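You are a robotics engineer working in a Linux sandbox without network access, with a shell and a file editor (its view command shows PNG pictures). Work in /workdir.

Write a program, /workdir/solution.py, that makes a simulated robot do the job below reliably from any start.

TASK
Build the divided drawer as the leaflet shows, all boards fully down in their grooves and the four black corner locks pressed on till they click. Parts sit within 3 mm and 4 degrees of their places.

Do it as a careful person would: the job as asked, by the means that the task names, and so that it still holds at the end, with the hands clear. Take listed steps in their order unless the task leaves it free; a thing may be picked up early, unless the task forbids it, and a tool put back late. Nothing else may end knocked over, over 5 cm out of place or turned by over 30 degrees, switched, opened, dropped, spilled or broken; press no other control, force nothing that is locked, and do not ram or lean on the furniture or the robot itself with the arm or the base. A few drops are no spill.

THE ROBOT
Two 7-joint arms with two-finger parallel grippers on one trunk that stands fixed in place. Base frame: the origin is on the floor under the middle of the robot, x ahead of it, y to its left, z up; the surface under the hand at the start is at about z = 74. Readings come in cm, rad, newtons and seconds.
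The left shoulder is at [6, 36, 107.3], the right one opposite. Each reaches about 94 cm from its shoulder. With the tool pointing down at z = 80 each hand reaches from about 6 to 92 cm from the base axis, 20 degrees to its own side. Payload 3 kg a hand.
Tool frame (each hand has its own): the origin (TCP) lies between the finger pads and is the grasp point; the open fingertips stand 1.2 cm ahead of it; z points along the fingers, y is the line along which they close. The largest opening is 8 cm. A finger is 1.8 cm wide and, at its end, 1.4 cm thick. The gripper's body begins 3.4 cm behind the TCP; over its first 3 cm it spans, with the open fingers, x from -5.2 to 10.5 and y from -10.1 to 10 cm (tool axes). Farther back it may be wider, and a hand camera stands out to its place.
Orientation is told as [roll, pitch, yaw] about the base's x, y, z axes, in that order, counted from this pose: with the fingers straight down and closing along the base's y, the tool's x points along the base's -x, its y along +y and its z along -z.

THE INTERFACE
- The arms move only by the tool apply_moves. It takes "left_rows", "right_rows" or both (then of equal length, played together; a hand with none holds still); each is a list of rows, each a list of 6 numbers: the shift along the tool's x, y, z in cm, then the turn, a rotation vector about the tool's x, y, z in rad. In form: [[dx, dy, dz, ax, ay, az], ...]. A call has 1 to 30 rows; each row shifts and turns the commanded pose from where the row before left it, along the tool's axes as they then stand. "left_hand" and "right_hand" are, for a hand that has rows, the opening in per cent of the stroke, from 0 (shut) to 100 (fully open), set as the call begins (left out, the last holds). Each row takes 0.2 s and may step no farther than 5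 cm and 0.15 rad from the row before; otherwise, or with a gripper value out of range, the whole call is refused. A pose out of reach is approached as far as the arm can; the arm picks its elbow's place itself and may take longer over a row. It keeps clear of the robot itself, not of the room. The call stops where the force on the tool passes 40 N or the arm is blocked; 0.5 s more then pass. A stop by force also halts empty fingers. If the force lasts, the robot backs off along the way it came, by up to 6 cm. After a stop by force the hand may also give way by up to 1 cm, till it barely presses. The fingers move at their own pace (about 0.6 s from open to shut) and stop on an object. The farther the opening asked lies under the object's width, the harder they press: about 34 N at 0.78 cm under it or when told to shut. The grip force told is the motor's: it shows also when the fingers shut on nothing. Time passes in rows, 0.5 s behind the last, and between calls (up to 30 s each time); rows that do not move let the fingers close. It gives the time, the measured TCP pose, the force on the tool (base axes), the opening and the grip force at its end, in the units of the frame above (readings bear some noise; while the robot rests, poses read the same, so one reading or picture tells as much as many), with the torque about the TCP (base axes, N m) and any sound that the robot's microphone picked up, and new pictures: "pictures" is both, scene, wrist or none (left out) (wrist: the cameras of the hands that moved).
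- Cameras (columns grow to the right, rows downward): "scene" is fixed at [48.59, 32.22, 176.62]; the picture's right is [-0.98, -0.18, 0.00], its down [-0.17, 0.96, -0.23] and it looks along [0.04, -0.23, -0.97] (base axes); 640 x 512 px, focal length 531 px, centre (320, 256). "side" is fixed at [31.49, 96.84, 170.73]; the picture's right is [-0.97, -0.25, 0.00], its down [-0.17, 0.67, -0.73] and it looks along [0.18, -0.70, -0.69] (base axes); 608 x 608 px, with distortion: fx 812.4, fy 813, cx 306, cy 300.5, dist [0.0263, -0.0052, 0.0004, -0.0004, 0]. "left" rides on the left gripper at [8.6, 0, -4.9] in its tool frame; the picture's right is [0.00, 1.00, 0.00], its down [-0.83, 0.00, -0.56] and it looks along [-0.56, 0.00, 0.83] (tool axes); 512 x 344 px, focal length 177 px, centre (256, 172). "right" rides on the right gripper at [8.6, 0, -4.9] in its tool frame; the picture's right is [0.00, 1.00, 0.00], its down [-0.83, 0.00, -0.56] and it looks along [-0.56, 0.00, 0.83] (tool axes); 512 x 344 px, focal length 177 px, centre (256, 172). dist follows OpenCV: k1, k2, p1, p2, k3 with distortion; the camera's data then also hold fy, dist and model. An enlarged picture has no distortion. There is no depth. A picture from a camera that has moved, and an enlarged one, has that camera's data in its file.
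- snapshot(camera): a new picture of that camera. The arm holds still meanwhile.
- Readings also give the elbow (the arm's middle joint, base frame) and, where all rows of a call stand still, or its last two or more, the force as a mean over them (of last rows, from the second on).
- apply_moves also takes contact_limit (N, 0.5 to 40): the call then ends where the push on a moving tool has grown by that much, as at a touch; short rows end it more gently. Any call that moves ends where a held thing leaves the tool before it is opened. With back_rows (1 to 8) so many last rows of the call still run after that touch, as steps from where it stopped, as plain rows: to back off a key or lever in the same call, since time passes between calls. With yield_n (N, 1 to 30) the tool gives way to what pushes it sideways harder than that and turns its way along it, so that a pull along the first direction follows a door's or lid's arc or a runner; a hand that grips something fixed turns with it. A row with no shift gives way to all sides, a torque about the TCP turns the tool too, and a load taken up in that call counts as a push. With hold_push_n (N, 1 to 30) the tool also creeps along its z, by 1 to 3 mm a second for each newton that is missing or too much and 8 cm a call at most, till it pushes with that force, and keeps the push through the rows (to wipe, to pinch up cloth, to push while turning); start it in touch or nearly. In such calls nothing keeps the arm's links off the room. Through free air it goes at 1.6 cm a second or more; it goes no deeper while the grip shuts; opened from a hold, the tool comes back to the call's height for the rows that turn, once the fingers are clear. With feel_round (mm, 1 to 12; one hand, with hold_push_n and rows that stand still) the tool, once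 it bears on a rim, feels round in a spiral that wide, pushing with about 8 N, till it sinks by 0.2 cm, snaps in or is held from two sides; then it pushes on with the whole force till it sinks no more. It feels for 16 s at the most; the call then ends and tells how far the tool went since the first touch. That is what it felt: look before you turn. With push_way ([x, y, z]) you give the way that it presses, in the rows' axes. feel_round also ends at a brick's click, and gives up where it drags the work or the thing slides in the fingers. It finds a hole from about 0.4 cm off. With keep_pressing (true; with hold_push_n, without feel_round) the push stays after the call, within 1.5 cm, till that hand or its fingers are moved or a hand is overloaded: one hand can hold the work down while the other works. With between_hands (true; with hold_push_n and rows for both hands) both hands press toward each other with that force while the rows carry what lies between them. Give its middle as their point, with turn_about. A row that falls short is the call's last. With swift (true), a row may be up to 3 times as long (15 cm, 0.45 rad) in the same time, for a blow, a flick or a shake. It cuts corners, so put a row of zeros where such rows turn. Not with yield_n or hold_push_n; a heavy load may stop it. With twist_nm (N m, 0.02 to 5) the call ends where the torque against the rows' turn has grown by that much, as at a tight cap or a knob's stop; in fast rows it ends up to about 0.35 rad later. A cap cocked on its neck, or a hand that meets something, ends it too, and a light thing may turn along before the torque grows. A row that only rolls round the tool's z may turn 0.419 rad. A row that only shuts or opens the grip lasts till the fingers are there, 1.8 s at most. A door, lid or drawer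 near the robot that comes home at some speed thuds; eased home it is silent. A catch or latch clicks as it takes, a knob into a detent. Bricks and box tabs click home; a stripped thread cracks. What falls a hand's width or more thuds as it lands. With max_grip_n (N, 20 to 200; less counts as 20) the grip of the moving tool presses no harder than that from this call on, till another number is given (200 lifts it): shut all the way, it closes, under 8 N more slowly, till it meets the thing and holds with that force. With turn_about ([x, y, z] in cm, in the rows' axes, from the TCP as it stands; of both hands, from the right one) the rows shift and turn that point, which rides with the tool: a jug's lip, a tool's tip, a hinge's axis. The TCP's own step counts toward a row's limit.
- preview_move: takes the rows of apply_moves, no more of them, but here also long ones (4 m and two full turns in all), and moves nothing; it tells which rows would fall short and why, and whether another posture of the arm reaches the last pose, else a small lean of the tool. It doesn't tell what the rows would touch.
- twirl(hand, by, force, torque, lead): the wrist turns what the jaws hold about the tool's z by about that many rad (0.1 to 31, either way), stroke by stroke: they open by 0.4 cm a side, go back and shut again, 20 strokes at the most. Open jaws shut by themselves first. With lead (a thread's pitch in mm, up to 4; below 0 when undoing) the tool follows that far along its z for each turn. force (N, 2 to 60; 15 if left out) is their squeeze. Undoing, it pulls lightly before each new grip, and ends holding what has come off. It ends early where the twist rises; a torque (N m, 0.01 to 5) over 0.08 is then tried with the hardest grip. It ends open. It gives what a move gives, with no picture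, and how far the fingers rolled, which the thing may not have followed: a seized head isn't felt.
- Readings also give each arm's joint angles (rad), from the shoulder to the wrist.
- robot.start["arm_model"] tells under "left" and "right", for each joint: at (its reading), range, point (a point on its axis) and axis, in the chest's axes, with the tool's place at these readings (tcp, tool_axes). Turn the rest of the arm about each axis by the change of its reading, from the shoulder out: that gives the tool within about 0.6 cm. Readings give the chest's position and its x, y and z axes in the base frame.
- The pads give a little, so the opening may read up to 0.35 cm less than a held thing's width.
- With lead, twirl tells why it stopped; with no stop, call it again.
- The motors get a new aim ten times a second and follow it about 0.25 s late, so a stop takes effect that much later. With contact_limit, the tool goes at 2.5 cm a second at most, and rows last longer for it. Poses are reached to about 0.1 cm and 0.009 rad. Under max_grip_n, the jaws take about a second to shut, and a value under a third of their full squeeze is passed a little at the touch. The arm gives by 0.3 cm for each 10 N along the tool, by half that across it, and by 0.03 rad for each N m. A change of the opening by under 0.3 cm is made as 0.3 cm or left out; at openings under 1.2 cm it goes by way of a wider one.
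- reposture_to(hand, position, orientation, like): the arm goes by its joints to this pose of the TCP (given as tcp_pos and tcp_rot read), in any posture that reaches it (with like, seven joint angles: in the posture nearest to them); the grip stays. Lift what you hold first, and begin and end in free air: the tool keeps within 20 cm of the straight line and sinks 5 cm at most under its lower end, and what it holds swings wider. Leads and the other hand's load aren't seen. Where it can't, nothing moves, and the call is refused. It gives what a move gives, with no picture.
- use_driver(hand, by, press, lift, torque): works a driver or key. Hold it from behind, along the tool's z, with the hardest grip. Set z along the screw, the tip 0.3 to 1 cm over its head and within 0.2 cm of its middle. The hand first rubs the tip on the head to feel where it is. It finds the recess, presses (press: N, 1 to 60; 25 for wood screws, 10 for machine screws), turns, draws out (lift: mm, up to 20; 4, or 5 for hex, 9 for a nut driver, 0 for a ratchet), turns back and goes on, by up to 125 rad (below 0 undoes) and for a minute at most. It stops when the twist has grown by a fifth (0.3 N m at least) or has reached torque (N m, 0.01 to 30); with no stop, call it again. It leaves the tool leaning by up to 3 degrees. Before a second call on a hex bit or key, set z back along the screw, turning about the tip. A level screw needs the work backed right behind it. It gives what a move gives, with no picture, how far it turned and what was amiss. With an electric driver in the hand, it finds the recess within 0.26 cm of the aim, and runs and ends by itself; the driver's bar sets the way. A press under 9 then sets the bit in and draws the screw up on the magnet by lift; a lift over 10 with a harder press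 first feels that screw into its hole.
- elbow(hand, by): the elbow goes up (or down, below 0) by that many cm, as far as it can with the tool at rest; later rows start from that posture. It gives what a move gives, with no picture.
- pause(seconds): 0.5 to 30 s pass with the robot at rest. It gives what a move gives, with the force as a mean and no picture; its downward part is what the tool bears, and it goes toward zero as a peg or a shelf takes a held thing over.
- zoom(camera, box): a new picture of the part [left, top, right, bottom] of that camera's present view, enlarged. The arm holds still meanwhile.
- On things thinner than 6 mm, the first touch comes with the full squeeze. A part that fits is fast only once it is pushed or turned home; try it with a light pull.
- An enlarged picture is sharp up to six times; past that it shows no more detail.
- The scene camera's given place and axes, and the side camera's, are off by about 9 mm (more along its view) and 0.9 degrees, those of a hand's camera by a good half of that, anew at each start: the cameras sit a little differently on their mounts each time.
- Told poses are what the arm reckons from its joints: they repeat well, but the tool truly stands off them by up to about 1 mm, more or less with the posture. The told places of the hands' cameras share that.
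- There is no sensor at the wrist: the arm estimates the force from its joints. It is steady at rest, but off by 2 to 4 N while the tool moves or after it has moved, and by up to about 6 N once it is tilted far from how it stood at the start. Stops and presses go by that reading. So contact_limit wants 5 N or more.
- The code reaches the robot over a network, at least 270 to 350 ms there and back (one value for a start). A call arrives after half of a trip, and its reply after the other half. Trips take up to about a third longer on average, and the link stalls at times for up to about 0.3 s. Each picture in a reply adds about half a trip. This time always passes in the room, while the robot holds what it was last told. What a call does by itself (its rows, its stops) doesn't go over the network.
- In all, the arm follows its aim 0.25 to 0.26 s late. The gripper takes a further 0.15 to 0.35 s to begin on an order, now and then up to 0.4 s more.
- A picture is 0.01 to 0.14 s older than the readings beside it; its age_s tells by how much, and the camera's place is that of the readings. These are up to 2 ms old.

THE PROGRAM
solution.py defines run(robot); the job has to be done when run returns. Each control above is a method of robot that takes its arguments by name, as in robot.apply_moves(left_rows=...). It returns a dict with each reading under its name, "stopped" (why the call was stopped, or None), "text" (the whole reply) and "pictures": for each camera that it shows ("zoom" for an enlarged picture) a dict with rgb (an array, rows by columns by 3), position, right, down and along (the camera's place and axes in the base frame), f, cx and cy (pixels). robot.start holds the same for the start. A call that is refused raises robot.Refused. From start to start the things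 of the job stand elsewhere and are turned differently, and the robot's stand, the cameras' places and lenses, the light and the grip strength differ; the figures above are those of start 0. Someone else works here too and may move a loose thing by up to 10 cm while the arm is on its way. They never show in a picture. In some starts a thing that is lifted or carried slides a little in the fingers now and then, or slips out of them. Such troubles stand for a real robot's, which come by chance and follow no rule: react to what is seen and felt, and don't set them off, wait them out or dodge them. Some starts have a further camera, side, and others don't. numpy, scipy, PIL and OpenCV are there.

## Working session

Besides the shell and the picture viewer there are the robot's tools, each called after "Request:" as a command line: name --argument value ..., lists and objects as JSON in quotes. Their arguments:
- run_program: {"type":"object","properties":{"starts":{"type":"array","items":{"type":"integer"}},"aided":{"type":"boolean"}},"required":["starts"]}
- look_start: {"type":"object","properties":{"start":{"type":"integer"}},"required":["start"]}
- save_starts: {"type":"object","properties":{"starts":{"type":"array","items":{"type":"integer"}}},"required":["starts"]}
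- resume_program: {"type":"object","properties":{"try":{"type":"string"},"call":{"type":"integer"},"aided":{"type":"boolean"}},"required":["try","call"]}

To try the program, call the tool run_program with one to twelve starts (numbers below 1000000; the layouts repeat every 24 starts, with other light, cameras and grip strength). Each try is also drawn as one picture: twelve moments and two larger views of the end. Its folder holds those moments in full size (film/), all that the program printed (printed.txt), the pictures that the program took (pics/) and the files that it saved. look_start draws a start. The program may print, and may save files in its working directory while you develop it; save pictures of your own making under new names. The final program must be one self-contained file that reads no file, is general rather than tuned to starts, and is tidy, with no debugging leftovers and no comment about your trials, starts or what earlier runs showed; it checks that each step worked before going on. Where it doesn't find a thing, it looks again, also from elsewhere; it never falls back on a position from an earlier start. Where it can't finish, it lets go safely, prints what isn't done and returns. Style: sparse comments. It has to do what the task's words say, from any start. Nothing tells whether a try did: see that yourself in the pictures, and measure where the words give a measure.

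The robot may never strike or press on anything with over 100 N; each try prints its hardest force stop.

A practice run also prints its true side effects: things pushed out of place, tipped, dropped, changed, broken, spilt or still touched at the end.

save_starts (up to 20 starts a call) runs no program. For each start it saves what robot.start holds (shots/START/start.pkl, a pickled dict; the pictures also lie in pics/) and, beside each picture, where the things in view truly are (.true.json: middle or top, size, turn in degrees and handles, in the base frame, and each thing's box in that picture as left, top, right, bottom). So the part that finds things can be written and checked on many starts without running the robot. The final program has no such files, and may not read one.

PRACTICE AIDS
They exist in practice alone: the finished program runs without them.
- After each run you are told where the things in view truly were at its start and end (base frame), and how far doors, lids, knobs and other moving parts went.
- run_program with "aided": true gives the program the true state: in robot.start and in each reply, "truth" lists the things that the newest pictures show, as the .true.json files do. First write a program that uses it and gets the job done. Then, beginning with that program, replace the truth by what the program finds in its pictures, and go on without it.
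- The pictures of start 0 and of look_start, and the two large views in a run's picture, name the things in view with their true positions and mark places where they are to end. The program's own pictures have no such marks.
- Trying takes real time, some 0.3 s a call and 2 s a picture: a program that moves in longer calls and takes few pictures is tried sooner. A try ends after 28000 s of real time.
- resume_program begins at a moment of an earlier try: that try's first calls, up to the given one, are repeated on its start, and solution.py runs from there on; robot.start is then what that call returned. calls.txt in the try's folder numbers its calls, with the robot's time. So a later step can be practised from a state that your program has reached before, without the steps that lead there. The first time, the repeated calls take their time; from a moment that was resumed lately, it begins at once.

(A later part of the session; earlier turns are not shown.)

```bash
cd /workdir && cat dev/lockfall.py dev/hook.py dev/k5.py dev/k6.py dev/build.sh dev/st.sh; ls runs | tail -30
```

```text
# ======================= how dropped locks land (aided)
import random
_RND = random.Random(1)
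def build(*a): pass
def slide_drawer(*a): pass
def with_room(bench, plan, easy): return plan()
def _locks(view_reply):
    tr = _LOG[-1]['truth']; tr = tr['things'] if isinstance(tr, dict) else tr or []
    return [t for t in tr if 'lock' in t['name']]
def fit_locks(bench):
    _RND.seed(str(bench.robot.start['left_tcp_pos']))
    pictures = find_locks(bench, 4)
    for n in range(9):
        spots = [p for p in free_spots(bench, pictures) if min(np.linalg.norm(a.shoulder - p) for a in bench.arms) < 72]
        if not bench.locks or not spots: break
        fetch = easiest_fetch(bench, pictures, [_RND.choice(STUDS)])
        if fetch is None: break
        arm = fetch.arm
        if not take_lock(bench, arm, fetch.lock, fetch.grasp): continue
        load = arm.load; here = (arm.T @ load.T)[:3, 3]
        spot = min(spots, key=lambda p: np.linalg.norm(p - here) + _RND.uniform(0, 6))
        goal = shifted(arm.T, np.r_[spot[:2], bench.cruise() + 1.6] - here)
        a = _RND.uniform(0, 6.28); d = np.array([np.cos(a), np.sin(a), 0]); v = _RND.choice([0, 1, 1])
        bench.travel(arm, shifted(goal, -d * 8 * v))
        rows = arm.rows([shifted(goal, d * 4 * v)], 3.0)
        arm.read(bench.robot.apply_moves(**{arm.side + '_rows': rows + [[0.0] * 6] * 2, arm.side + '_hand': 45}))
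        arm.load = None; arm.lower(-8, 3.0); bench.robot.pause(seconds=3); view = arm.look()
        near = sorted(_locks(None), key=lambda t: np.linalg.norm(np.array(t['centre']) - spot))
        near = [t for t in near if all(np.linalg.norm(np.array(t['centre'])[:2] - l.T[:2, 3]) > 1 for l in bench.locks)]
        _p('FELL', 'v', v, 'tilt', round(float(np.arcsin(fetch.grasp[2, 0])), 2), 'spot', spot.round(1), [(t['centre'], t['tilt']) for t in near[:1]])
        if near:
            z = zoom(bench.robot, view, np.array(near[0]['centre']), 5.0); Image.fromarray(z.rgb).save(f'fell{n}.png')
            if near[0]['tilt'] < 10 and near[0]['centre'][2] < 74.8: bench.locks.append(Body(LOCK.shape, planar(*near[0]['centre'][:2], TABLE)))


# ======================= dev hooks
import pickle, time, traceback, functools
from PIL import Image
np.set_printoptions(precision=3, suppress=True, linewidth=200)
_LOG = []; _N = [0]; _B = [None]; _T0 = time.process_time(); _CALLS = [0]
_F = open('trace.txt', 'w')
def _p(*a): print(f'[{_CALLS[0]} {time.process_time()-_T0:.0f}]', *a, file=_F, flush=True)
def _xy(T): return f'({T[0,3]:.2f},{T[1,3]:.2f},{T[2,3]:.2f},{np.degrees(heading(T)):.2f})'
def _draw(view, bodies, k=1):
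    im = np.ascontiguousarray(cv2.resize(view.rgb, None, fx=k, fy=k, interpolation=cv2.INTER_CUBIC))
    for m in mark([view], bodies):
        uv = m.place()[0]; s = m.support(max(0.8, view.f / 600))
        for p, w in zip(uv, s):
            cv2.circle(im, (int(round((p[0] + .5) * k * 16 - 8)), int(round((p[1] + .5) * k * 16 - 8))), 16, (0, 255, 0) if w > .4 else (255, 0, 0), -1, cv2.LINE_AA, 4)
    return im
def _save(tag, views, bodies):
    ims = [_draw(v, bodies) for v in views]; h = max(i.shape[0] for i in ims)
    Image.fromarray(np.hstack([np.pad(i, ((0, h - i.shape[0]), (0, 0), (0, 0))) for i in ims])).save(f'd{_N[0]:03d}_{tag}.jpg', quality=88)
    _p('pic', _N[0], tag); _N[0] += 1
def _wrap(owner, name, after=None, before=None):
    f = owner[name] if isinstance(owner, dict) else getattr(owner, name)
    def g(*a, **k):
        pre = before(*a, **k) if before else None
        r = f(*a, **k)
        if after:
            try: after(r, pre, *a, **k)
            except Exception: traceback.print_exc()
        return r
    if isinstance(owner, dict): owner[name] = g
    else: setattr(owner, name, g)
_G = globals(); _LAST = [None]
class _Rob:
    def __init__(s, r): s.r = r; s.start = r.start; s.Refused = r.Refused
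    def __getattr__(s, n):
        def f(**k):
            _CALLS[0] += 1
            try: r = _LAST[0] = getattr(s.r, n)(**k)
            except s.Refused as e: _p('  ! REFUSED', n, e, [a.joints for a in _B[0].arms]); raise
            for c, p in (r.get('pictures') or {}).items():
                _LOG.append(dict(p, cam=k.get('camera', c), call=_CALLS[0], tool={a.side: (a.T.copy(), a.gap, a.lens.T.copy(), a.load and a.load.T.copy()) for a in _B[0].arms},
                                 stands=[x.T for x in [_B[0].drawer, *_B[0].holders]], slens=_B[0].lens.T.copy(), truth=r.get('truth')))
            h = [l for l in r.get('text', '').splitlines() if l.startswith('heard')]
            if (r.get('stopped') and 'as was asked' not in r['stopped']) or h: _p('  !', n, r.get('stopped'), h, {x: r[x] for x in r if 'wrist_force' in x and x.split('_')[0] + '_rows' in k})
            return r
        return f
_wrap(Bench, '__init__', lambda r, p, s, robot: _B.__setitem__(0, s))
def _held(arm): return []
_wrap(Bench, 'find', lambda r, p, s, st, views=(): _p('find', st.name, _xy(st.T)))
_wrap(Bench, 'find_leaflets', lambda r, p, s, v: (_p('leaflets', [_xy(b.T) for b in s.leaflets]), _save('survey', v[:3], s.things())))
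_wrap(Bench, 'ready', lambda r, p, s, arm: r and (_p('ready', arm.side, len(r), round(arm.lens.quality, 2), untwist(arm.lens.T), _xy(s.drawer.T)), _save('cal', r, s.stands())))
def _tr(r, p, s, arm, st, views):
    _p('track', st.name, r, untwist(inv(p) @ st.T), round(agreement(mark(views, [st], _held(arm) + s.stands(st))) / arm.lens.quality, 2)); _save('track', views[:2], s.stands())
_wrap(Bench, 'track', _tr, lambda s, arm, st, views: st.T.copy())
_AL = [None]
def _miss(s):
    goal, held, L, lst = _AL[0]; e = apply(inv(goal @ held) @ s.T @ held, [(L / 2, 0, 0), (-L / 2, 0, 0)]) - [(L / 2, 0, 0), (-L / 2, 0, 0)]
    lst.append('%d/%d,%d' % tuple(np.rint(100 * np.array([e[0, 0], e[0, 1], e[1, 1]]))))
def _a0(s, goal, held, L, tol): _AL[0] = (goal, held, L, []); _miss(s)
def _a1(r, p, s, *a): _p('align', round(r, 2), ' '.join(_AL[0][3]), 'slack', round(s.slack(s.T), 1)); _AL[0] = None
_wrap(Arm, 'align', _a1, _a0)
def _mv(r, p, s, *a, **k):
    if _AL[0]: _miss(s)
    if k.get('guard') or k.get('step') == 0.15 or k.get('opening') == 0: _p('guarded', len(a) and round(a[-1][2, 3] - p[2, 3], 2), 'went', (s.T[:3, 3] - p[:3, 3]), 'z', s.T[2, 3], 'F', s.force, 'gap', s.gap, 'STOP' if r else '')
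_wrap(Arm, 'move', _mv, lambda s, *a, **k: s.T.copy())
0 and _wrap(Arm, 'lower', lambda r, p, s, by, step, guard=None: guard and _p('lower', round(by, 2), 'went', (s.T[:3, 3] - p[:3, 3]), 'z', s.T[2, 3], 'F', s.force, 'gap', s.gap), lambda s, *a, **k: s.T.copy())
def _gb0(b, c): _p('PLAN', c.board[0].name, c.arm.side, c.stand.name, 'slot', c.board[1][:2, 3], 'hold', c.hold[:3, 3], 'tilt', round(float(np.arcsin(c.hold[2, 0])), 2), 'camx', round(c.hold[0, 0]), 'slack', round(c.arm.slack(c.pick), 1), round(c.arm.slack(c.put), 1), 'cost', round(c.cost, 1))
_wrap(_G, 'grip_board', lambda r, p, b, c: _p('grip', None if r is None else r[:3, 3], 'gap', c.arm.gap), _gb0)
_wrap(_G, 'slide_drawer', lambda r, p, b, pull: _p('slid', pull, untwist(inv(b.drawer.home) @ b.drawer.T)))
def _ib(r, p, b, arm, kind, seat):
    _p('INSPECT', kind.name, 'down')
_LV = [None]
_wrap(Arm, 'look', lambda r, p, s: _LV.__setitem__(0, r))
_wrap(_G, 'inspect_board', _ib)
def _ga(r, p, load, views):
    d = apart(r, load.T, [(13, 0, 0), (-13, 0, 0)]); vs = [from_tool(v) for v in views]; b = [Body(load.kind.shape, r)]
    _p('gauge', len(views), round(d, 2), untwist(inv(load.T) @ r), round(agreement(mark(vs, b)), 2))
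    if d > .3: _save('gauge', vs, b)
_wrap(_G, 'gauge_board', _ga)
_wrap(Bench, 'travel', lambda r, p, s, arm, *a, **k: abs(arm.joints[2]) > .6 and _p('joints', arm.side, arm.joints, arm.T[:3, 3]))
_wrap(Arm, 'straighten', lambda r, p, s: abs(p[2]) > 1.2 and _p('STRAIGHTEN', s.side, p, s.joints), lambda s: list(s.joints))
def _fl(r, p, b, views, place, within):
    _p('fit_lock', np.array(place), round(r[0], 2), _xy(r[1].T)); _save('lock', views, [r[1]])
_wrap(_G, 'fit_lock', _fl)
_wrap(_G, 'dark_spots', lambda r, p, b, v: _p('spots', v.camera, r[:10, :2].round(1).tolist()))
_wrap(_G, 'easiest_fetch', lambda r, p, *a: _p('PLAN lock', *((r.arm.side, _xy(r.lock.T), 'grasp', _xy(r.grasp), 'tilt', round(float(np.arcsin(r.grasp[2, 0])), 2), 'stud', r.stud, _xy(r.put), 'slack', round(r.arm.slack(r.grasp), 1), round(r.arm.slack(r.put), 1), 'cost', round(r.cost, 1)) if r else ('none',))))
_wrap(_G, 'easiest_sweep', lambda r, p, b, pics: _p('RESCUE sweep', [_xy(l.T) for l in b.locks], *((r.arm.side, _hd(r.hold), _xy(r.put), r.stroke.round(1), round(r.cost, 1)) if r else ['NONE'])))
_wrap(_G, 'take_lock', lambda r, p, b, arm, *a: _p('take_lock', r, arm.gap))
_wrap(_G, 'press_lock', lambda r, p, b, arm, *a: _p('press_lock', r))
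def _gl(r, p, load, views):
    vs = [from_tool(v) for v in views]; _p('gauge_lock', untwist(inv(load.T) @ r)[:3], round(agreement(mark(vs, [Body(LOCK.shape, r)])), 2))
    if r is not load.T: _save('gaugelock', vs, [Body(LOCK.shape, r)])
_wrap(_G, 'gauge_lock', _gl)
def _truth(c, kind):
    seen = {}
    for p in _LOG[-4:]:
        tr = p['truth']; tr = tr['things'] if isinstance(tr, dict) else tr or []
        for t in tr:
            if t['name'].endswith(kind.name): seen[tuple(t['centre'])] = t
    for t in sorted(seen.values(), key=lambda t: np.linalg.norm(np.array(t['centre']) - c))[:1]:
        _p('   truth', t['name'], t['centre'], 'yaw', t['yaw'], 'tilt', t['tilt'], 'ERR', round(float(np.linalg.norm(np.array(t['centre']) - c)), 2))
_FP = []
def _fp(r, p, views, kind, known, screens, last, guesses, radius):
    c = np.mean(corners(Body(kind.whole, r[1])), 0)
    _p('fallen_pose', len(views), 'score', round(r[0], 1), c.round(1), 'yaw', round(np.degrees(heading(r[1]))), 'tilt', round(np.degrees(np.arccos(r[1][2, 2]))), 'pitch', round(np.degrees(np.arcsin(r[1][2, 0]))), 'last', last[:3, 3].round(1))
    _truth(c, kind); _save('fallen', views[-4:], [Body(kind.whole, r[1])])
    _FP.append(dict(views=[(v.rgb, v.f, v.cx, v.cy, v.T, [(b.shape.boxes, b.T) for b in v.blockers]) for v in views], kind=kind.name, known=[(b.shape.edges, b.shape.boxes, b.T) for b in known],
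                    screens=[b.T for b in screens], last=last, guesses=guesses, radius=radius, result=r, truth=[p['truth'] for p in _LOG[-4:]], pic=_N[0] - 1))
    pickle.dump(_FP, open('fallen.pkl', 'wb'))
_wrap(_G, 'fallen_pose', _fp)
_wrap(_G, 'knocked', lambda r, p, v, h, part, o: r is not None and _p('KNOCKED', part[0].name, untwist(inv(h.T @ part[1]) @ r)))
def _hd(H): return 'hold %s z %s' % (H[:3, 3].round(1), H[:3, 2].round(2))
def _state(b): return dict(stands=[(s.T, [(k.name, T) for k, T in s.parts]) for s in [b.drawer, *b.holders]], fallen=[(f.kind.name, f.T) for f in b.fallen], leaflets=[l.T for l in b.leaflets], loads=[a.load and (a.load.kind.name, a.load.T, a.gap) for a in b.arms])
def _er(r, p, b, boards, holds, limit=np.inf):
    if np.isfinite(limit): return
    pickle.dump(dict(_state(b), kind=boards[0].kind.name), open(f'state{_CALLS[0]}.pkl', 'wb'))
    _p('RESCUE', *((r.arm.side, _hd(r.hold), 'tool z', (r.board.T @ r.enter)[:3, 2].round(2), 'lean', r.leave is not r.enter and round(apart(r.leave, r.enter, (0, 0, 0)), 1), 'open', round(r.opening, 1), 'cost', round(r.cost, 1)) if r else ['NONE']))
_wrap(_G, 'easiest_rescue', _er)
_wrap(_G, 'easiest_drag', lambda r, p, *a: _p('RESCUE drag', *((r.arm.side, _xy(r.way[0]), 'press' if r.presses else 'push', (r.way[-1] - r.way[0])[:3, 3].round(1), round(r.cost, 1)) if r else ['NONE'])))
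_wrap(_G, 'take_fallen', lambda r, p, b, x: (_p('taken', x.arm.gap, x.arm.force), _save('taken', [x.arm.look()], [Body(x.board.kind.whole, x.arm.T @ x.arm.load.T)])))
def _eh(r, p, b, g, t, seats):
    pickle.dump(dict(_state(b), seats=seats), open(f'state{_CALLS[0]}.pkl', 'wb'))
    _p('HANDOVER', *((t.side, _hd(r.hold), 'at', _xy(r.T), 'z', r.give[:3, 2].round(2), r.take[:3, 2].round(2), 'cost', round(r.cost, 1)) if r else ['NONE']))
_wrap(_G, 'next_handover', _eh)
def _ho(r, p, b, x):
    _p('handed', x.taker.load is not None, 'gaps', x.giver.gap, x.taker.gap, 'moved', untwist(inv(p[0]) @ p[1].T), 'joints', x.giver.joints, x.taker.joints); _save('hand', [_LV[0]], [Body(p[1].kind.whole, x.give @ p[1].T)])
_wrap(_G, 'hand_over', _ho, lambda b, x: (x.giver.load.T.copy(), x.giver.load))
_wrap(Arm, 'reaches', lambda r, p, s, *a: r or _p('preview fails', _LAST[0].get('text')))
_wrap(Lost, '__init__', lambda r, p, s, kind, T: _p('LOST' if not _DROP.get('now') else 'DROPPED', kind.name, _xy(T), traceback.extract_stack()[-5].name, traceback.extract_stack()[-4].name))
_wrap(Stuck, '__init__', lambda r, p, s, *a: _p('STUCK', _LAST[0].get('text', '')[:300]))
_DROP = {}
_run = run
def run(robot):
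    try: _run(_Rob(robot))
    except Exception: traceback.print_exc(file=__import__('sys').stdout)
    pickle.dump(_LOG, open('log.pkl', 'wb'))
    _p('END')
import glob, json, sys, pickle, numpy as np, cv2
sys.path.insert(0, 'dev'); from layouts import layout
exec(''.join(open(f).read() for f in sorted(glob.glob(sys.argv[1] + '/*.py'))))
np.set_printoptions(precision=1, suppress=True)
LF = pickle.load(open('dev/lf.pkl', 'rb'))
class O: pass
def scene_bench(d):
    s = int(d.split('start')[1]); r = O(); r.start = pickle.load(open(f'shots/{s % 24}/start.pkl', 'rb')); b = Bench(r)
    o, a, T = layout(s); D = planar(*o, 74, a); b.drawer.T = D; b.drawer.home = D.copy(); b.F = D.copy()
    for kind, seat in SEATS: b.drawer.add(kind, seat)
    f = [f for f in sorted(glob.glob(d + '/pics/*_scene.png')) if int(f.split('/')[-1][:3]) > 150][0]
    j = json.load(open(f[:-3] + 'json')); j['rgb'] = cv2.imread(f)[..., ::-1].copy(); v = View(j, b.lens, [], 'scene')
    q = calibrate([v], Body(b.drawer.shape, D), b.lens)
    for h, name, y in zip(b.holders, ('wide board holder', 'narrow board holder'), (25, -25)):
        t = [t for t in T if t['name'] == name]
        h.T = planar(*t[0]['centre'][:2], 74, np.radians(t[0]['yaw'] + 90)) if t else D @ planar(0, y)
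        for p in list(h.parts): h.remove(p)
        h.T = locate([v], h.shape, h.T, (5, 5), .2)[0][1]
    b.leaflets = [Body(LEAFLET, levelled(LF[s % 24][1][0], 74) if LF[s % 24][1] else D @ planar(32, 0))]
    b.true_locks = [Body(LOCK.shape, planar(*t['centre'][:2], 74)) for t in T if t['name'] == 'corner lock']
    for a in b.arms: a.lens.quality = .7; a.parked = True
    return b, v, q
out = []
def slide_drawer(b, pull): out.append(f'SLIDE{pull}'); b.drawer.T = b.drawer.home @ planar(-pull, 0)
if __name__ == '__main__':
  for d in sys.argv[2:]:
    b, v, q = scene_bench(d); out.clear()
    pts = apply(b.F, [(x + dx, y + dy, z) for x in (10.5, 18.5) for y in (-42.1, -48.1) for dx in span(1.8, .6) for dy in span(1.4, .7) for z in np.arange(0, 5.5, .6)])
    b.locks = list(b.true_locks); studs = list(STUDS)
    for _ in range(len(b.locks) + 2):
        if not b.locks: break
        f = with_room(b, lambda: easiest_fetch(b, [v], studs), EASY_FETCH)
        if f is None: out.append('NONE'); break
        for a in b.arms: a.parked = a is not f.arm
        b.locks.remove(f.lock); c = clearance(pts, [Body(PALM + fingers(3.8), f.grasp)])
        out.append(f"{f.arm.side[0]}{apply(inv(b.F), f.lock.T[:3,3])[:2].round().astype(int).tolist()}>{'relay' if f.stud is None else STUDS.index(f.stud)} t{np.arcsin(f.grasp[2,0]):.2f} c{f.cost:.0f}" + (f' V{c:.1f}' if c < 2 else ''))
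        if f.stud is None: b.locks.append(Body(LOCK.shape, levelled(f.put @ inv(f.grasp) @ f.lock.T, 74)))
        else: studs.remove(f.stud); b.drawer.add(LOCK, planar(*f.stud, RIM))
    print(d[-3:], int(d[-3:]) % 24, round(q, 2), ' | '.join(out).replace(', ', ','), flush=True)
import sys; args = sys.argv[1:]; sys.argv = ['x', 'src']; __name__ = 'lib'
exec(open('dev/k5.py').read())
tiles = []
for d, rel in zip(args[::2], args[1::2]):
    b, v, q = scene_bench(d); c = apply(b.F, (*eval(rel), 0)); L = clutter(b, [v], c); S = slender(L)
    k = 10; ax = span(20, 1 / k); grid = np.stack(np.meshgrid(c[0] + ax, c[1] + ax, [74.0], indexing='ij'), -1)[:, :, 0]
    im = np.ascontiguousarray(v.sample(v.project(grid)[0], v.rgb)[..., ::-1])
    def px(p): return int((p[1] - c[1] + 20) * k), int((p[0] - c[0] + 20) * k)
    for p in L:
        if p[2] > 78: cv2.circle(im, px(p), 2, (0, 255, 255), -1)
    for p in S:
        if p[2] > 78: cv2.circle(im, px(p), 2, (0, 0, 255), -1)
    for x in (10.5, 18.5):
        for y in (-42.1, -48.1): cv2.polylines(im, [np.int32([px(p) for p in apply(b.F, [(x + i * 1.8, y + j * 1.35, 0) for i, j in ((-1, -1), (-1, 1), (1, 1), (1, -1))])])], True, (0, 255, 0), 1)
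    cv2.putText(im, d[-3:], (4, 16), 0, .6, (255, 255, 255), 2); tiles.append(im)
cv2.imwrite('pics/a.png', np.hstack(tiles))
#!/bin/bash
cd /workdir; cat src/*.py > dev/sol.py; cp dev/sol.py solution.py; for f in "$@"; do cat dev/$f >> solution.py; done; python3 -m py_compile solution.py && wc -l solution.py
#!/bin/bash
# one line per run, and unusual lines
for d in "$@"; do t=$d/trace.txt; echo "== $d boards_tries=$(grep -c 'gauge 6' $t) stops=$(grep -c 'STOP' $t) $(tail -1 $t) $(cat $d/printed.txt | head -3)"
grep -E "LOST|STUCK|KNOCKED|RESCUE|HANDOVER|STRAIGHTEN|REFUSED|  ! |press_lock False|take_lock False|track [a-z]+ False|grip None" $t | grep -v "None \['heard: snap'\]" | sed -E 's/^\[([0-9]+) [0-9]+\]/\1/; s/ +/ /g; s/joints.*//' | cut -c1-170
awk '/ gauge [0-9]/{ if ($5>0.3) print "   ",$0}' $t; done
039_start227
039_start228
039_start229
039_start230
039_start231
039_start232
039_start233
039_start234
039_start235
040_start228
041_start228
042_start141
042_start142
042_start143
042_start144
043_start145
043_start146
043_start147
043_start148
044_start300
044_start301
044_start302
044_start303
044_start304
044_start305
044_start306
044_start307
045_start150
045_start151
045_start152
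```

```bash
cd /workdir && for f in runs/0{35,36,37,38,39,40,41,44}_*/printed.txt; do n=$(grep -c "lock slipped" $f); m=$(grep -c slipped $f); [ $m -gt 0 ] && echo "$f $n $m"; done; ls -d runs/0{35,36,37,38,39,40,41,44}_* | wc -l; grep -l "lock slipped" runs/*/printed.txt | wc -l; ls runs | wc -l; cat runs/044_start305/printed.txt; grep -h FELL runs/045_*/trace.txt | cut -c1-170
```

```text
runs/038_start213/printed.txt 0 1
runs/038_start214/printed.txt 0 1
runs/038_start216/printed.txt 0 1
runs/038_start223/printed.txt 0 2
runs/039_start228/printed.txt 0 1
runs/039_start229/printed.txt 0 1
runs/039_start232/printed.txt 0 2
runs/039_start235/printed.txt 0 1
runs/044_start301/printed.txt 0 2
runs/044_start303/printed.txt 0 1
runs/044_start305/printed.txt 1 1
runs/044_start306/printed.txt 0 1
53
1
175
The corner lock slipped out of the right hand.
Not done: no hand can bring a lock to its stud. Parts not fitted: {'corner lock': 1}
[35 41] FELL v 0 tilt 0.35 spot [ 29.4 -35.3  74. ] [([29.7, -35.3, 74.6], 0)]
[48 51] FELL v 1 tilt 0.55 spot [ 31.4 -39.3  74. ] [([32.3, -41.9, 74.6], 0)]
[64 62] FELL v 1 tilt 0.55 spot [ 65.4 -49.3  74. ] [([63.6, -47.7, 74.6], 0)]
[77 73] FELL v 1 tilt 0.2 spot [ 65.4 -39.3  74. ] [([65.9, -36.1, 74.6], 0)]
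[90 85] FELL v 0 tilt -0.2 spot [ 65.4 -41.3  74. ] [([66.0, -43.5, 75.1], 90)]
[107 93] FELL v 1 tilt 0.72 spot [ 29.4 -37.3  74. ] [([31.9, -55.6, 74.6], 0)]
[124 101] FELL v 1 tilt -0.2 spot [ 29.4 -49.3  74. ] [([29.0, -45.2, 74.6], 0)]
[141 108] FELL v 0 tilt 0.35 spot [ 29.4 -49.3  74. ] [([29.5, -49.4, 74.6], 0)]
[154 115] FELL v 1 tilt 0.35 spot [ 29.4 -53.3  74. ] [([34.9, -52.9, 75.1], 90)]
[42 46] FELL v 0 tilt 0.0 spot [ 65.5 -19.3  74. ] [([66.2, -9.1, 74.6], 0)]
[55 61] FELL v 1 tilt -0.2 spot [ 65.5 -19.3  74. ] [([65.2, -20.8, 74.6], 0)]
[68 75] FELL v 0 tilt 0.0 spot [ 31.5 -11.4  74. ] [([32.7, -9.7, 74.6], 180)]
[81 85] FELL v 1 tilt 0.2 spot [ 29.5 -21.4  74. ] [([29.5, -16.4, 74.6], 0)]
[95 97] FELL v 1 tilt 0.35 spot [ 31.5 -11.4  74. ] [([32.7, -9.7, 74.6], 180)]
[120 109] FELL v 0 tilt 0.45 spot [ 29.5 -21.4  74. ] [([33.0, -19.8, 74.6], 180)]
[137 115] FELL v 1 tilt 0.8 spot [ 29.6 -23.4  74. ] [([33.0, -19.8, 74.6], 180)]
[37 43] FELL v 1 tilt 0.2 spot [ 55.2 -10.4  74. ] [([59.1, -7.2, 75.4], 0)]
```

```bash
cd /workdir && cat src/f_boards.py
```

```text
# ---------------------------------------------------------------- boards

FINGER_ROOM = 1.3
HOVER = STUD_TOP + 0.5


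def board_ends(kind):
    return [(kind.length / 2, 0, 0), (-kind.length / 2, 0, 0)]


def board_hold(end, offset, height, tilt):
    """The tool in a board's frame. The offset counts from the board's middle toward the camera."""
    return planar(0, 0, 0, end) @ tool_pose((-offset, 0, height), 0, tilt)


def board_holds(kind):
    """The holds with which a board can be seated, as (cost, pose)."""
    tilts, depths = {0.33: 0, 0.45: 0.25, 0.2: 0.4, 0.05: 2.5, -0.2: 5}, {1.5: 0, 1.05: 0.4, 0.6: 1.0}
    return [(1.2 * rank + tilts[tilt] + depths[depth], board_hold(end, offset, kind.height - depth, tilt))
            for end in (0, np.pi) for rank, offset in enumerate(kind.holds) for tilt in tilts for depth in depths]


def cramp(arm, T, opening, bodies):
    """A cost for little room round the fingers and the hand."""
    beside = clearance(apply(T, fingers(opening).skin()), bodies)
    above = arm.room(T, PALM.skin(), bodies) if beside > -0.3 else 0
    return 8 * max(0, 0.2 - beside) + 8 * max(0, 0.45 - above) if above > 0.1 else np.inf


def seating(bench, arm, kind, put):
    """What it costs to let a board go with the tool at this pose."""
    cost = arm.strain(put, raised(put, 8))
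    if np.isfinite(cost):
        cost += cramp(arm, put, kind.thickness + FINGER_ROOM, bench.stands() + bench.leaflets)
    return cost


class Carry:
    """A way to bring a board from a stand to a pose."""

    def __init__(self, arm, stand, board, hold, goal, cost):
        self.arm, self.stand, self.board, self.hold, self.opening = arm, stand, board, hold, None
        self.pick, self.put = stand.T @ board[1] @ hold, goal @ hold
        self.cost = (cost + arm.strain(self.pick, raised(self.pick, 8)) + arm.strain(self.put, raised(self.put, 8))
                     + 0.5 * arm.parked + (not arm.lens.quality) + 0.01 * apart(self.pick, self.put, (0, 0, 0))
                     + 0.1 * abs(arm.yaw(self.pick) - arm.yaw(self.put)))

    def weigh_room(self, bench):
        """Adds to the cost where the hand has little room, and chooses the fingers' opening."""
        kind = self.board[0]
        rest = bench.things(self.stand) + [Body(self.stand.without(self.board), self.stand.T)]
        cost, self.opening = min((cramp(self.arm, self.pick, opening, rest) + extra, opening)
                                 for opening, extra in ((kind.thickness + FINGER_ROOM, 0), (kind.thickness + 0.7, 0.3)))
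        self.cost += cost + cramp(self.arm, self.put, kind.thickness + FINGER_ROOM, rest)
        skin = np.r_[PALM.skin(), apply(inv(self.hold), kind.shape.skin())]
        if np.isfinite(self.cost) and bench.route(self.arm, self.pick, self.put, skin)[0] < 0.1:
            self.cost = np.inf


def cheapest(bench, plans, limit=np.inf):
    """The plan that costs least, and less than the limit, once the room for it has been weighed, or None."""
    best = None
    for plan in sorted(plans, key=lambda p: p.cost):
        if plan.cost >= limit:
            break
        plan.weigh_room(bench)
        if plan.cost < limit:
            best, limit = plan, plan.cost
    return best


def easiest_carry(bench, sources, goals):
    """The best way for one of the (stand, board) pairs to one of the goals, or None."""
    return cheapest(bench, (Carry(arm, stand, board, hold, goal, cost) for arm in bench.arms for stand, board in sources
                            for goal in goals for cost, hold in board_holds(board[0])))


def grip_board(bench, carry):
    """Shuts the fingers on a board, if it stands where known. Returns its pose in the tool frame, or None."""
    arm, stand, (kind, slot) = carry.arm, carry.stand, carry.board
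    bench.ready(arm)
    bench.travel(arm, raised(stand.T @ slot @ carry.hold, 7), carry.opening)
    views = [arm.look()]
    if not bench.track(arm, stand, views):
        return None
    body = Body(kind.shape, stand.level() @ slot, [0.3, 0.1, 0.05, 0.001, 0.001, 0.005])
    if fit(views, [body], [Body(stand.without(carry.board), stand.T)]) < 0.4 * arm.lens.quality:
        return None
    pick = body.T @ carry.hold
    arm.move(raised(pick, 3.0), step=2.0)
    arm.align(raised(pick, 3.0), np.eye(4), 16, (0.15, 0.1))
    if not arm.lower(arm.T[2, 3] - pick[2, 3], 0.5, guard=9):
        arm.move(opening=0)
        if abs(arm.gap - kind.thickness + 0.05) < 0.25:
            held = apply(inv(arm.T), body.T[:3, 3])
            return pose(inv(carry.hold)[:3, :3], held * (1, 0, 1))
        arm.release(carry.opening)
    arm.lower(-6, 2.0)
    return None


def slide_drawer(bench, pull):
    """Slides the drawer by its front till it stands that far forward of its first place."""
    drawer, front = bench.drawer, bench.drawer.parts[0]
    for _ in range(5):
        shift = planar(-pull - apply(inv(drawer.home), drawer.T[:3, 3])[0], 0)
        if abs(shift[0, 3]) < 1:
            return
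        carry = easiest_carry(bench, [(drawer, front)], [drawer.T @ shift @ front[1]])
        if carry is None:
            break
        if grip_board(bench, carry) is not None:
            arm, before = carry.arm, carry.arm.T
            arm.move(shifted(before, drawer.level()[:3, :3] @ shift[:3, 3]), step=0.4, guard=25)
            arm.release(FRONT.thickness + FINGER_ROOM)
            drawer.T = shifted(drawer.T, (arm.T - before)[:3, 3] * (1, 1, 0))
            arm.lower(-7, 1.5)
            bench.track(arm, drawer, [arm.look()])
            return
    raise Trouble("the drawer can't be slid along")


def with_room(bench, plan, easy):
    """Plans a step; if it costs more than easy, tries whether it goes better with the drawer slid a little."""
    drawer, best = bench.drawer, plan()
    if best is not None and best.cost < easy or not drawer.parts:
        return best
    here, least, chosen = drawer.T, np.inf if best is None else best.cost - 2, None
    for pull in (0.0, 2.0, 3.0, 4.0, -2.0, -3.3, -4.2):
        shift = -pull - apply(inv(drawer.home), here[:3, 3])[0]
        drawer.T = here @ planar(shift, 0)
        if abs(shift) > 1 and clearance(apply(drawer.T, drawer.shape.skin()), bench.things(drawer)) > 0.1:
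            after = plan()
            if after is not None and after.cost + 0.2 * abs(pull) < least:
                least, chosen = after.cost + 0.2 * abs(pull), pull
    drawer.T = here
    if chosen is None:
        return best
    slide_drawer(bench, chosen)
    return plan()


def board_guesses(views, shape, known):
    """Fits a held board in several ways, about its point of grip. Yields (merit, pose)."""
    way = abs(np.diff(shape.edges, axis=1)[:, 0])
    sides, ends = (Shape(shape.edges[keep], shape.boxes)
                   for keep in (way[:, 0] > 1, (way[:, 0] < 1) & (way[:, 1] > 0.1)))

    def merit(T):
        on_sides, on_ends = (np.concatenate([m.support(within) for m in mark(views, [Body(part, T)])] + [np.zeros(0)])
                             for part, within in ((sides, 0.4), (ends, 0.8)))
        return on_sides.sum() / (len(on_sides) + 10) + 0.5 * (on_ends - 0.4).sum() / (len(on_ends) + 4)

    steady = Body(shape, known, [0.15, 0.1, 0.05, 0.003, 0.004, 0.005])
    fit(views, [steady], reach=(0.2, 0.15, 0.1, 0.06, 0.05, 0.04))
    yield merit(steady.T) + 0.08, steady.T
    for pitch, drop in ((0, 0), (0.15, 0), (-0.15, 0), (0, 0.8), (0, 1.3), (0, 1.8)):
        line = Body(sides, known @ twist([0, 0, -drop, 0, pitch, 0]), [0.001, 0.1, 0.3, 0.003, 0.2, 0.005])
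        fit(views, [line], reach=(0.25, 0.2, 0.12, 0.08, 0.05, 0.04))
        for guess in [line.T] + search(views, ends, [line.T], (span(2.5, 0.05), [0], [0]), 0.08, 2):
            body = Body(shape, guess, [0.3, 0.1, 0.1, 0.003, 0.05, 0.005])
            fit(views, [body], reach=(0.1, 0.06, 0.05, 0.04))
            yield merit(body.T) - 0.03 * np.linalg.norm(body.T[:3, 3] - known[:3, 3]), body.T


def gauge_board(load, views):
    """Measures how a board sits in the fingers. Returns its pose in the tool frame."""
    views, shapes = [from_tool(view) for view in views], [load.kind.shape]
    eye = apply(inv(load.T), views[0].T[:3, 3])[1]
    if abs(eye) > load.kind.thickness / 2:  # a face shows, so its foot may make the outline
        edges = shapes[0].edges.copy()
        edges[(abs(edges[:, 1, 0] - edges[:, 0, 0]) > 1) & (edges[:, 0, 1] * eye > 0), :, 2] = 0.15
        shapes.append(Shape(edges, shapes[0].boxes))
    grip = planar(*apply(inv(load.T), (0, 0, 0.3)))
    found = [guess for shape in shapes for guess in board_guesses(views, shape.at(inv(grip)), load.T @ grip)]
    return max(found, key=lambda f: f[0])[1] @ inv(grip)


def close_views(arm):
    kind = arm.load.kind
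    top = apply(arm.load.T, [(x, 0, kind.height) for x in span(kind.length / 2 + 1.2, 0.4)])
    return arm.look_closely(apply(arm.T, top[top[:, 0] > 1.5]), 2.5)


def way_in(kind, low):
    """A board's poses from over the rim to well inside its grooves, against its seat (z from the table)."""
    if kind is FRONT:  # the dovetails guide it from outside only
        return [planar(0, 0.13, HOVER), planar(0, 0.13, RIM - 1.1)], planar(0, 0.04)
    corner = planar(low * kind.length / 2, 0)
    slanted = corner @ twist([0, 0, 0, 0, low * 0.05, 0]) @ inv(corner)
    # The low end enters first and goes to the back of its groove, which leaves all the play to the other end.
    way = [planar(-0.15 * low, 0, z) @ slanted for z in (HOVER, RIM - 0.7, RIM - 0.7)]
    way += [planar(0.12 * low, 0, RIM - 0.7) @ slanted] * 2
    return way + [planar(0.12 * low, 0, RIM - 0.8), planar(0, 0, RIM - 1.2)], np.eye(4)


def measure_hold(bench, arm, in_doubt):
    """Measures how the board sits in the fingers; in doubt, against other backgrounds too. Returns the pictures."""
    load, views = arm.load, close_views(arm)
    held = gauge_board(load, views)
    if in_doubt or apart(held, load.T, board_ends(load.kind)) > 0.3:
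        above = raised(arm.T, 5)
        for side in (-1, 1):
            arm.move(above, bench.aside(arm, above, (6 * side, 3 * side)), step=2.0)
            views += close_views(arm)
        held = gauge_board(load, views)
    load.T = held
    return views


def lift_board(bench, arm):
    """Raises the held board over all parts and checks its hold before it is carried. Tells whether it has slid."""
    load = arm.load
    bench.use(arm)
    arm.lower(min(0, apply(arm.T, arm.skin())[:, 2].min() - bench.cruise()), 3.0)
    slid = apart(gauge_board(load, close_views(arm)), load.T, board_ends(load.kind)) > 0.6
    if slid:
        measure_hold(bench, arm, True)
    return slid


def tipped(arm):
    """Measures the held board anew. Returns by what angle its end at +x has risen in the fingers."""
    before, arm.load.T = arm.load.T, gauge_board(arm.load, close_views(arm))
    return (inv(before) @ arm.load.T)[2, 0]


def insert_board(bench, arm, seat, in_doubt):
    """Lowers the held board into its grooves and lets it go."""
    drawer, kind = bench.drawer, arm.load.kind
    ends, bias, caught = board_ends(kind), 0.0, 0

    def heights():
        return apply(arm.T @ arm.load.T, ends)[:, 2] - drawer.T[2, 3]

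    for _ in range(6):
        bench.travel(arm, drawer.T @ levelled(seat, HOVER) @ inv(arm.load.T))
        if not bench.track(arm, drawer, measure_hold(bench, arm, in_doubt)):
            continue
        place, hold = drawer.level() @ levelled(seat, 0) @ planar(bias, 0), inv(arm.load.T)
        if apart(arm.T @ arm.load.T, raised(place, HOVER), ends) > 1.0:
            bench.travel(arm, raised(place, HOVER) @ hold)
        low = caught or max((-1, 1), key=lambda end: arm.slack(place @ way_in(kind, end)[0][0] @ hold))
        way, inside = way_in(kind, low)
        arm.align(place @ way[0] @ hold, arm.load.T, kind.length, (0.04 if kind is FRONT else 0.06, 0.08))
        stopped = arm.move(*(place @ T @ hold for T in way[1:]), step=0.3, guard=7)
        slip = tipped(arm)
        if not stopped and abs(slip) < 0.035:
            arm.move(*(raised(place @ inside @ hold, z) for z in (RIM - 2.1, seat[2, 3] - 0.6)), step=0.25, guard=9)
            if heights().max() > seat[2, 3] + 0.4:
                slip = tipped(arm)
            if heights().max() < RIM - 2:
                arm.lower(-0.1, 0.2)
                arm.release(kind.thickness + FINGER_ROOM)
                return
        if abs(slip) > 0.02 and kind is not FRONT:
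            caught = np.sign(slip)
            bias = np.clip(bias - 0.1 * caught, -0.3, 0.3)
        arm.lower(heights().min() - HOVER - 0.5, 1.0)
        in_doubt = True
    raise Stuck(f"the {kind.name} doesn't go into its grooves")


def is_down(kind, T):
    """Tells whether a board with this pose against its seat is fully down in its grooves."""
    off = apply(T, [(x, 0, z) for x, _, _ in board_ends(kind) for z in (0, kind.height)]) - [
        (x, 0, z) for x, _, _ in board_ends(kind) for z in (0, kind.height)]
    return abs(off).max() < 0.55


def inspect_board(bench, arm, kind, seat):
    """Looks from the side whether a board that was let go in its grooves is fully down."""
    drawer, above = bench.drawer, raised(arm.T, 7)
    arm.move(above, bench.aside(arm, above, (-11, 11, -7, 7)), step=2.0)
    views = [arm.look()]
    drawer.T = home_in(views, drawer.shape, drawer.T, [Body(kind.shape, drawer.T @ seat)], within=0.3)[1]
    frames = [drawer.T @ raised(seat, 2.8) @ twist([0, 0, 0, 0, a, 0]) for a in span(0.3, 0.02)]
    grid, found = (span(0.45, 0.15), [0], span(2.7, 0.15)), []
    for guess in [drawer.T @ seat] + search(views, kind.shape, frames, grid, 0.15, 3):
        body = Body(kind.shape, guess, [0.1, 0.04, 0.2, 0.005, 0.015, 0.003])
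        score = fit(views, [body], [drawer], reach=(0.2, 0.15, 0.1, 0.06))
        down = is_down(kind, inv(drawer.T @ seat) @ body.T)
        found.append((score + 0.12 * down, down))
    score, down = max(found)
    if score < 0.45 * arm.lens.quality or not down:
        raise Lost(kind, drawer.T @ seat)


def take_board(bench, carry):
    """Draws a board out of its stand. Returns the arm that holds it, or None if the stand has moved."""
    arm, stand, (kind, slot), known = carry.arm, carry.stand, carry.board, carry.stand.T
    held = grip_board(bench, carry)
    if held is None and apart(stand.T, known, board_ends(kind)) > 1:
        return None
    stand.remove(carry.board)
    if held is None:
        raise Lost(kind, stand.T @ slot)
    arm.load = Load(kind, held, arm.T)
    arm.lower(-RIM if stand is bench.drawer else -2.5, 0.8)
    return arm


def fetch_board(bench, kind, seats):
    sources = [(holder, board) for holder in bench.holders for board in holder.parts if board[0] is kind]
    carry = with_room(bench, lambda: easiest_carry(bench, sources, [bench.drawer.T @ T for T in seats]), 6)
    if carry is None:
        raise Trouble(f"no hand can bring the {kind.name} to its place")
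    return take_board(bench, carry)


def put_back(bench, arm):
    """Brings what a hand holds to where it was taken, and lets it go on touching. Returns its pose."""
    load = arm.load
    bench.travel(arm, raised(load.origin, 3))
    arm.lower(20, 0.4, guard=7)
    arm.release(min(arm.gap + FINGER_ROOM, Arm.STROKE))
    T = arm.T @ load.T
    arm.lower(-7, 1.5)
    return T
```

```bash
cd /workdir && ls runs/044_start305/pics | tail -42 | tr '\n' ' '; ls runs/044_start305 runs/044_start305/film; cat dev/mont.py; tail -5 runs/044_start305/calls.txt | cut -c1-200
```

```text
539_right.json 539_right.png 540_zoom.json 540_zoom.png 541_zoom.json 541_zoom.png 542_zoom.json 542_zoom.png 543_zoom.json 543_zoom.png 544_zoom.json 544_zoom.png 545_zoom.json 545_zoom.png 550_left.json 550_left.png 551_zoom.json 551_zoom.png 552_zoom.json 552_zoom.png 553_zoom.json 553_zoom.png 554_zoom.json 554_zoom.png 555_zoom.json 555_zoom.png 556_zoom.json 556_zoom.png 558_left.json 558_left.png 559_zoom.json 559_zoom.png 560_zoom.json 560_zoom.png 561_zoom.json 561_zoom.png 562_zoom.json 562_zoom.png 563_zoom.json 563_zoom.png 564_zoom.json 564_zoom.png runs/044_start305:
calls.txt
film
film.png
pics
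printed.txt
solution.py

runs/044_start305/film:
00_0s.png
01_41s.png
02_109s.png
03_153s.png
04_216s.png
05_310s.png
06_386s.png
07_525s.png
08_689s.png
09_824s.png
10_917s.png
11_1052s.png
import sys, cv2, numpy as np, glob
d, names = sys.argv[1], sys.argv[2].split(',')
W = int(sys.argv[3]) if len(sys.argv) > 3 else 400
cols = 1600 // W
tiles = []
for n in names:
    f = sorted(glob.glob(f'{d}/pics/{int(n):03d}_*.png'))[0]
    im = cv2.imread(f); s = min(W / im.shape[1], W * .75 / im.shape[0]); im = cv2.resize(im, None, fx=s, fy=s, interpolation=cv2.INTER_AREA)
    t = np.zeros((int(W * .75) + 1, W + 1, 3), np.uint8); t[:im.shape[0], :im.shape[1]] = im
    cv2.putText(t, f.split('/')[-1][:-4], (4, 16), 0, .5, (0, 255, 255), 1); tiles.append(t)
while len(tiles) % cols: tiles.append(np.zeros_like(tiles[0]))
cv2.imwrite('pics/a.png', np.vstack([np.hstack(tiles[i:i + cols]) for i in range(0, len(tiles), cols)]))
512 1014.7 s zoom
513 1015.3 s zoom
514 1015.8 s zoom
515 1016.3 s zoom
516 1051.7 s apply_moves
```

```bash
cd /workdir && ls runs/044_start305/pics | grep scene.png | tr '\n' ' '; f=$(ls runs/044_start305/pics/*scene.png | tail -1); python3 -c "
import cv2,sys
im=cv2.imread('$f'); cv2.imwrite('pics/a.png', cv2.resize(im,None,fx=2,fy=2,interpolation=cv2.INTER_CUBIC))"; grep -n snapshot runs/044_start305/calls.txt | tail -14 | tr '\n' ';'
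```

```text
000_scene.png 006_scene.png 240_scene.png 260_scene.png 399_scene.png 490_scene.png 391:391 830.0 s snapshot;402:402 849.0 s snapshot;413:413 865.6 s snapshot;421:421 872.6 s snapshot;432:432 901.0 s snapshot;435:435 904.2 s snapshot;438:438 907.5 s snapshot;442:442 916.8 s snapshot;459:459 941.1 s snapshot;467:467 947.9 s snapshot;479:479 970.1 s snapshot;490:490 989.2 s snapshot;501:501 1005.8 s snapshot;509:509 1013.0 s snapshot;
```

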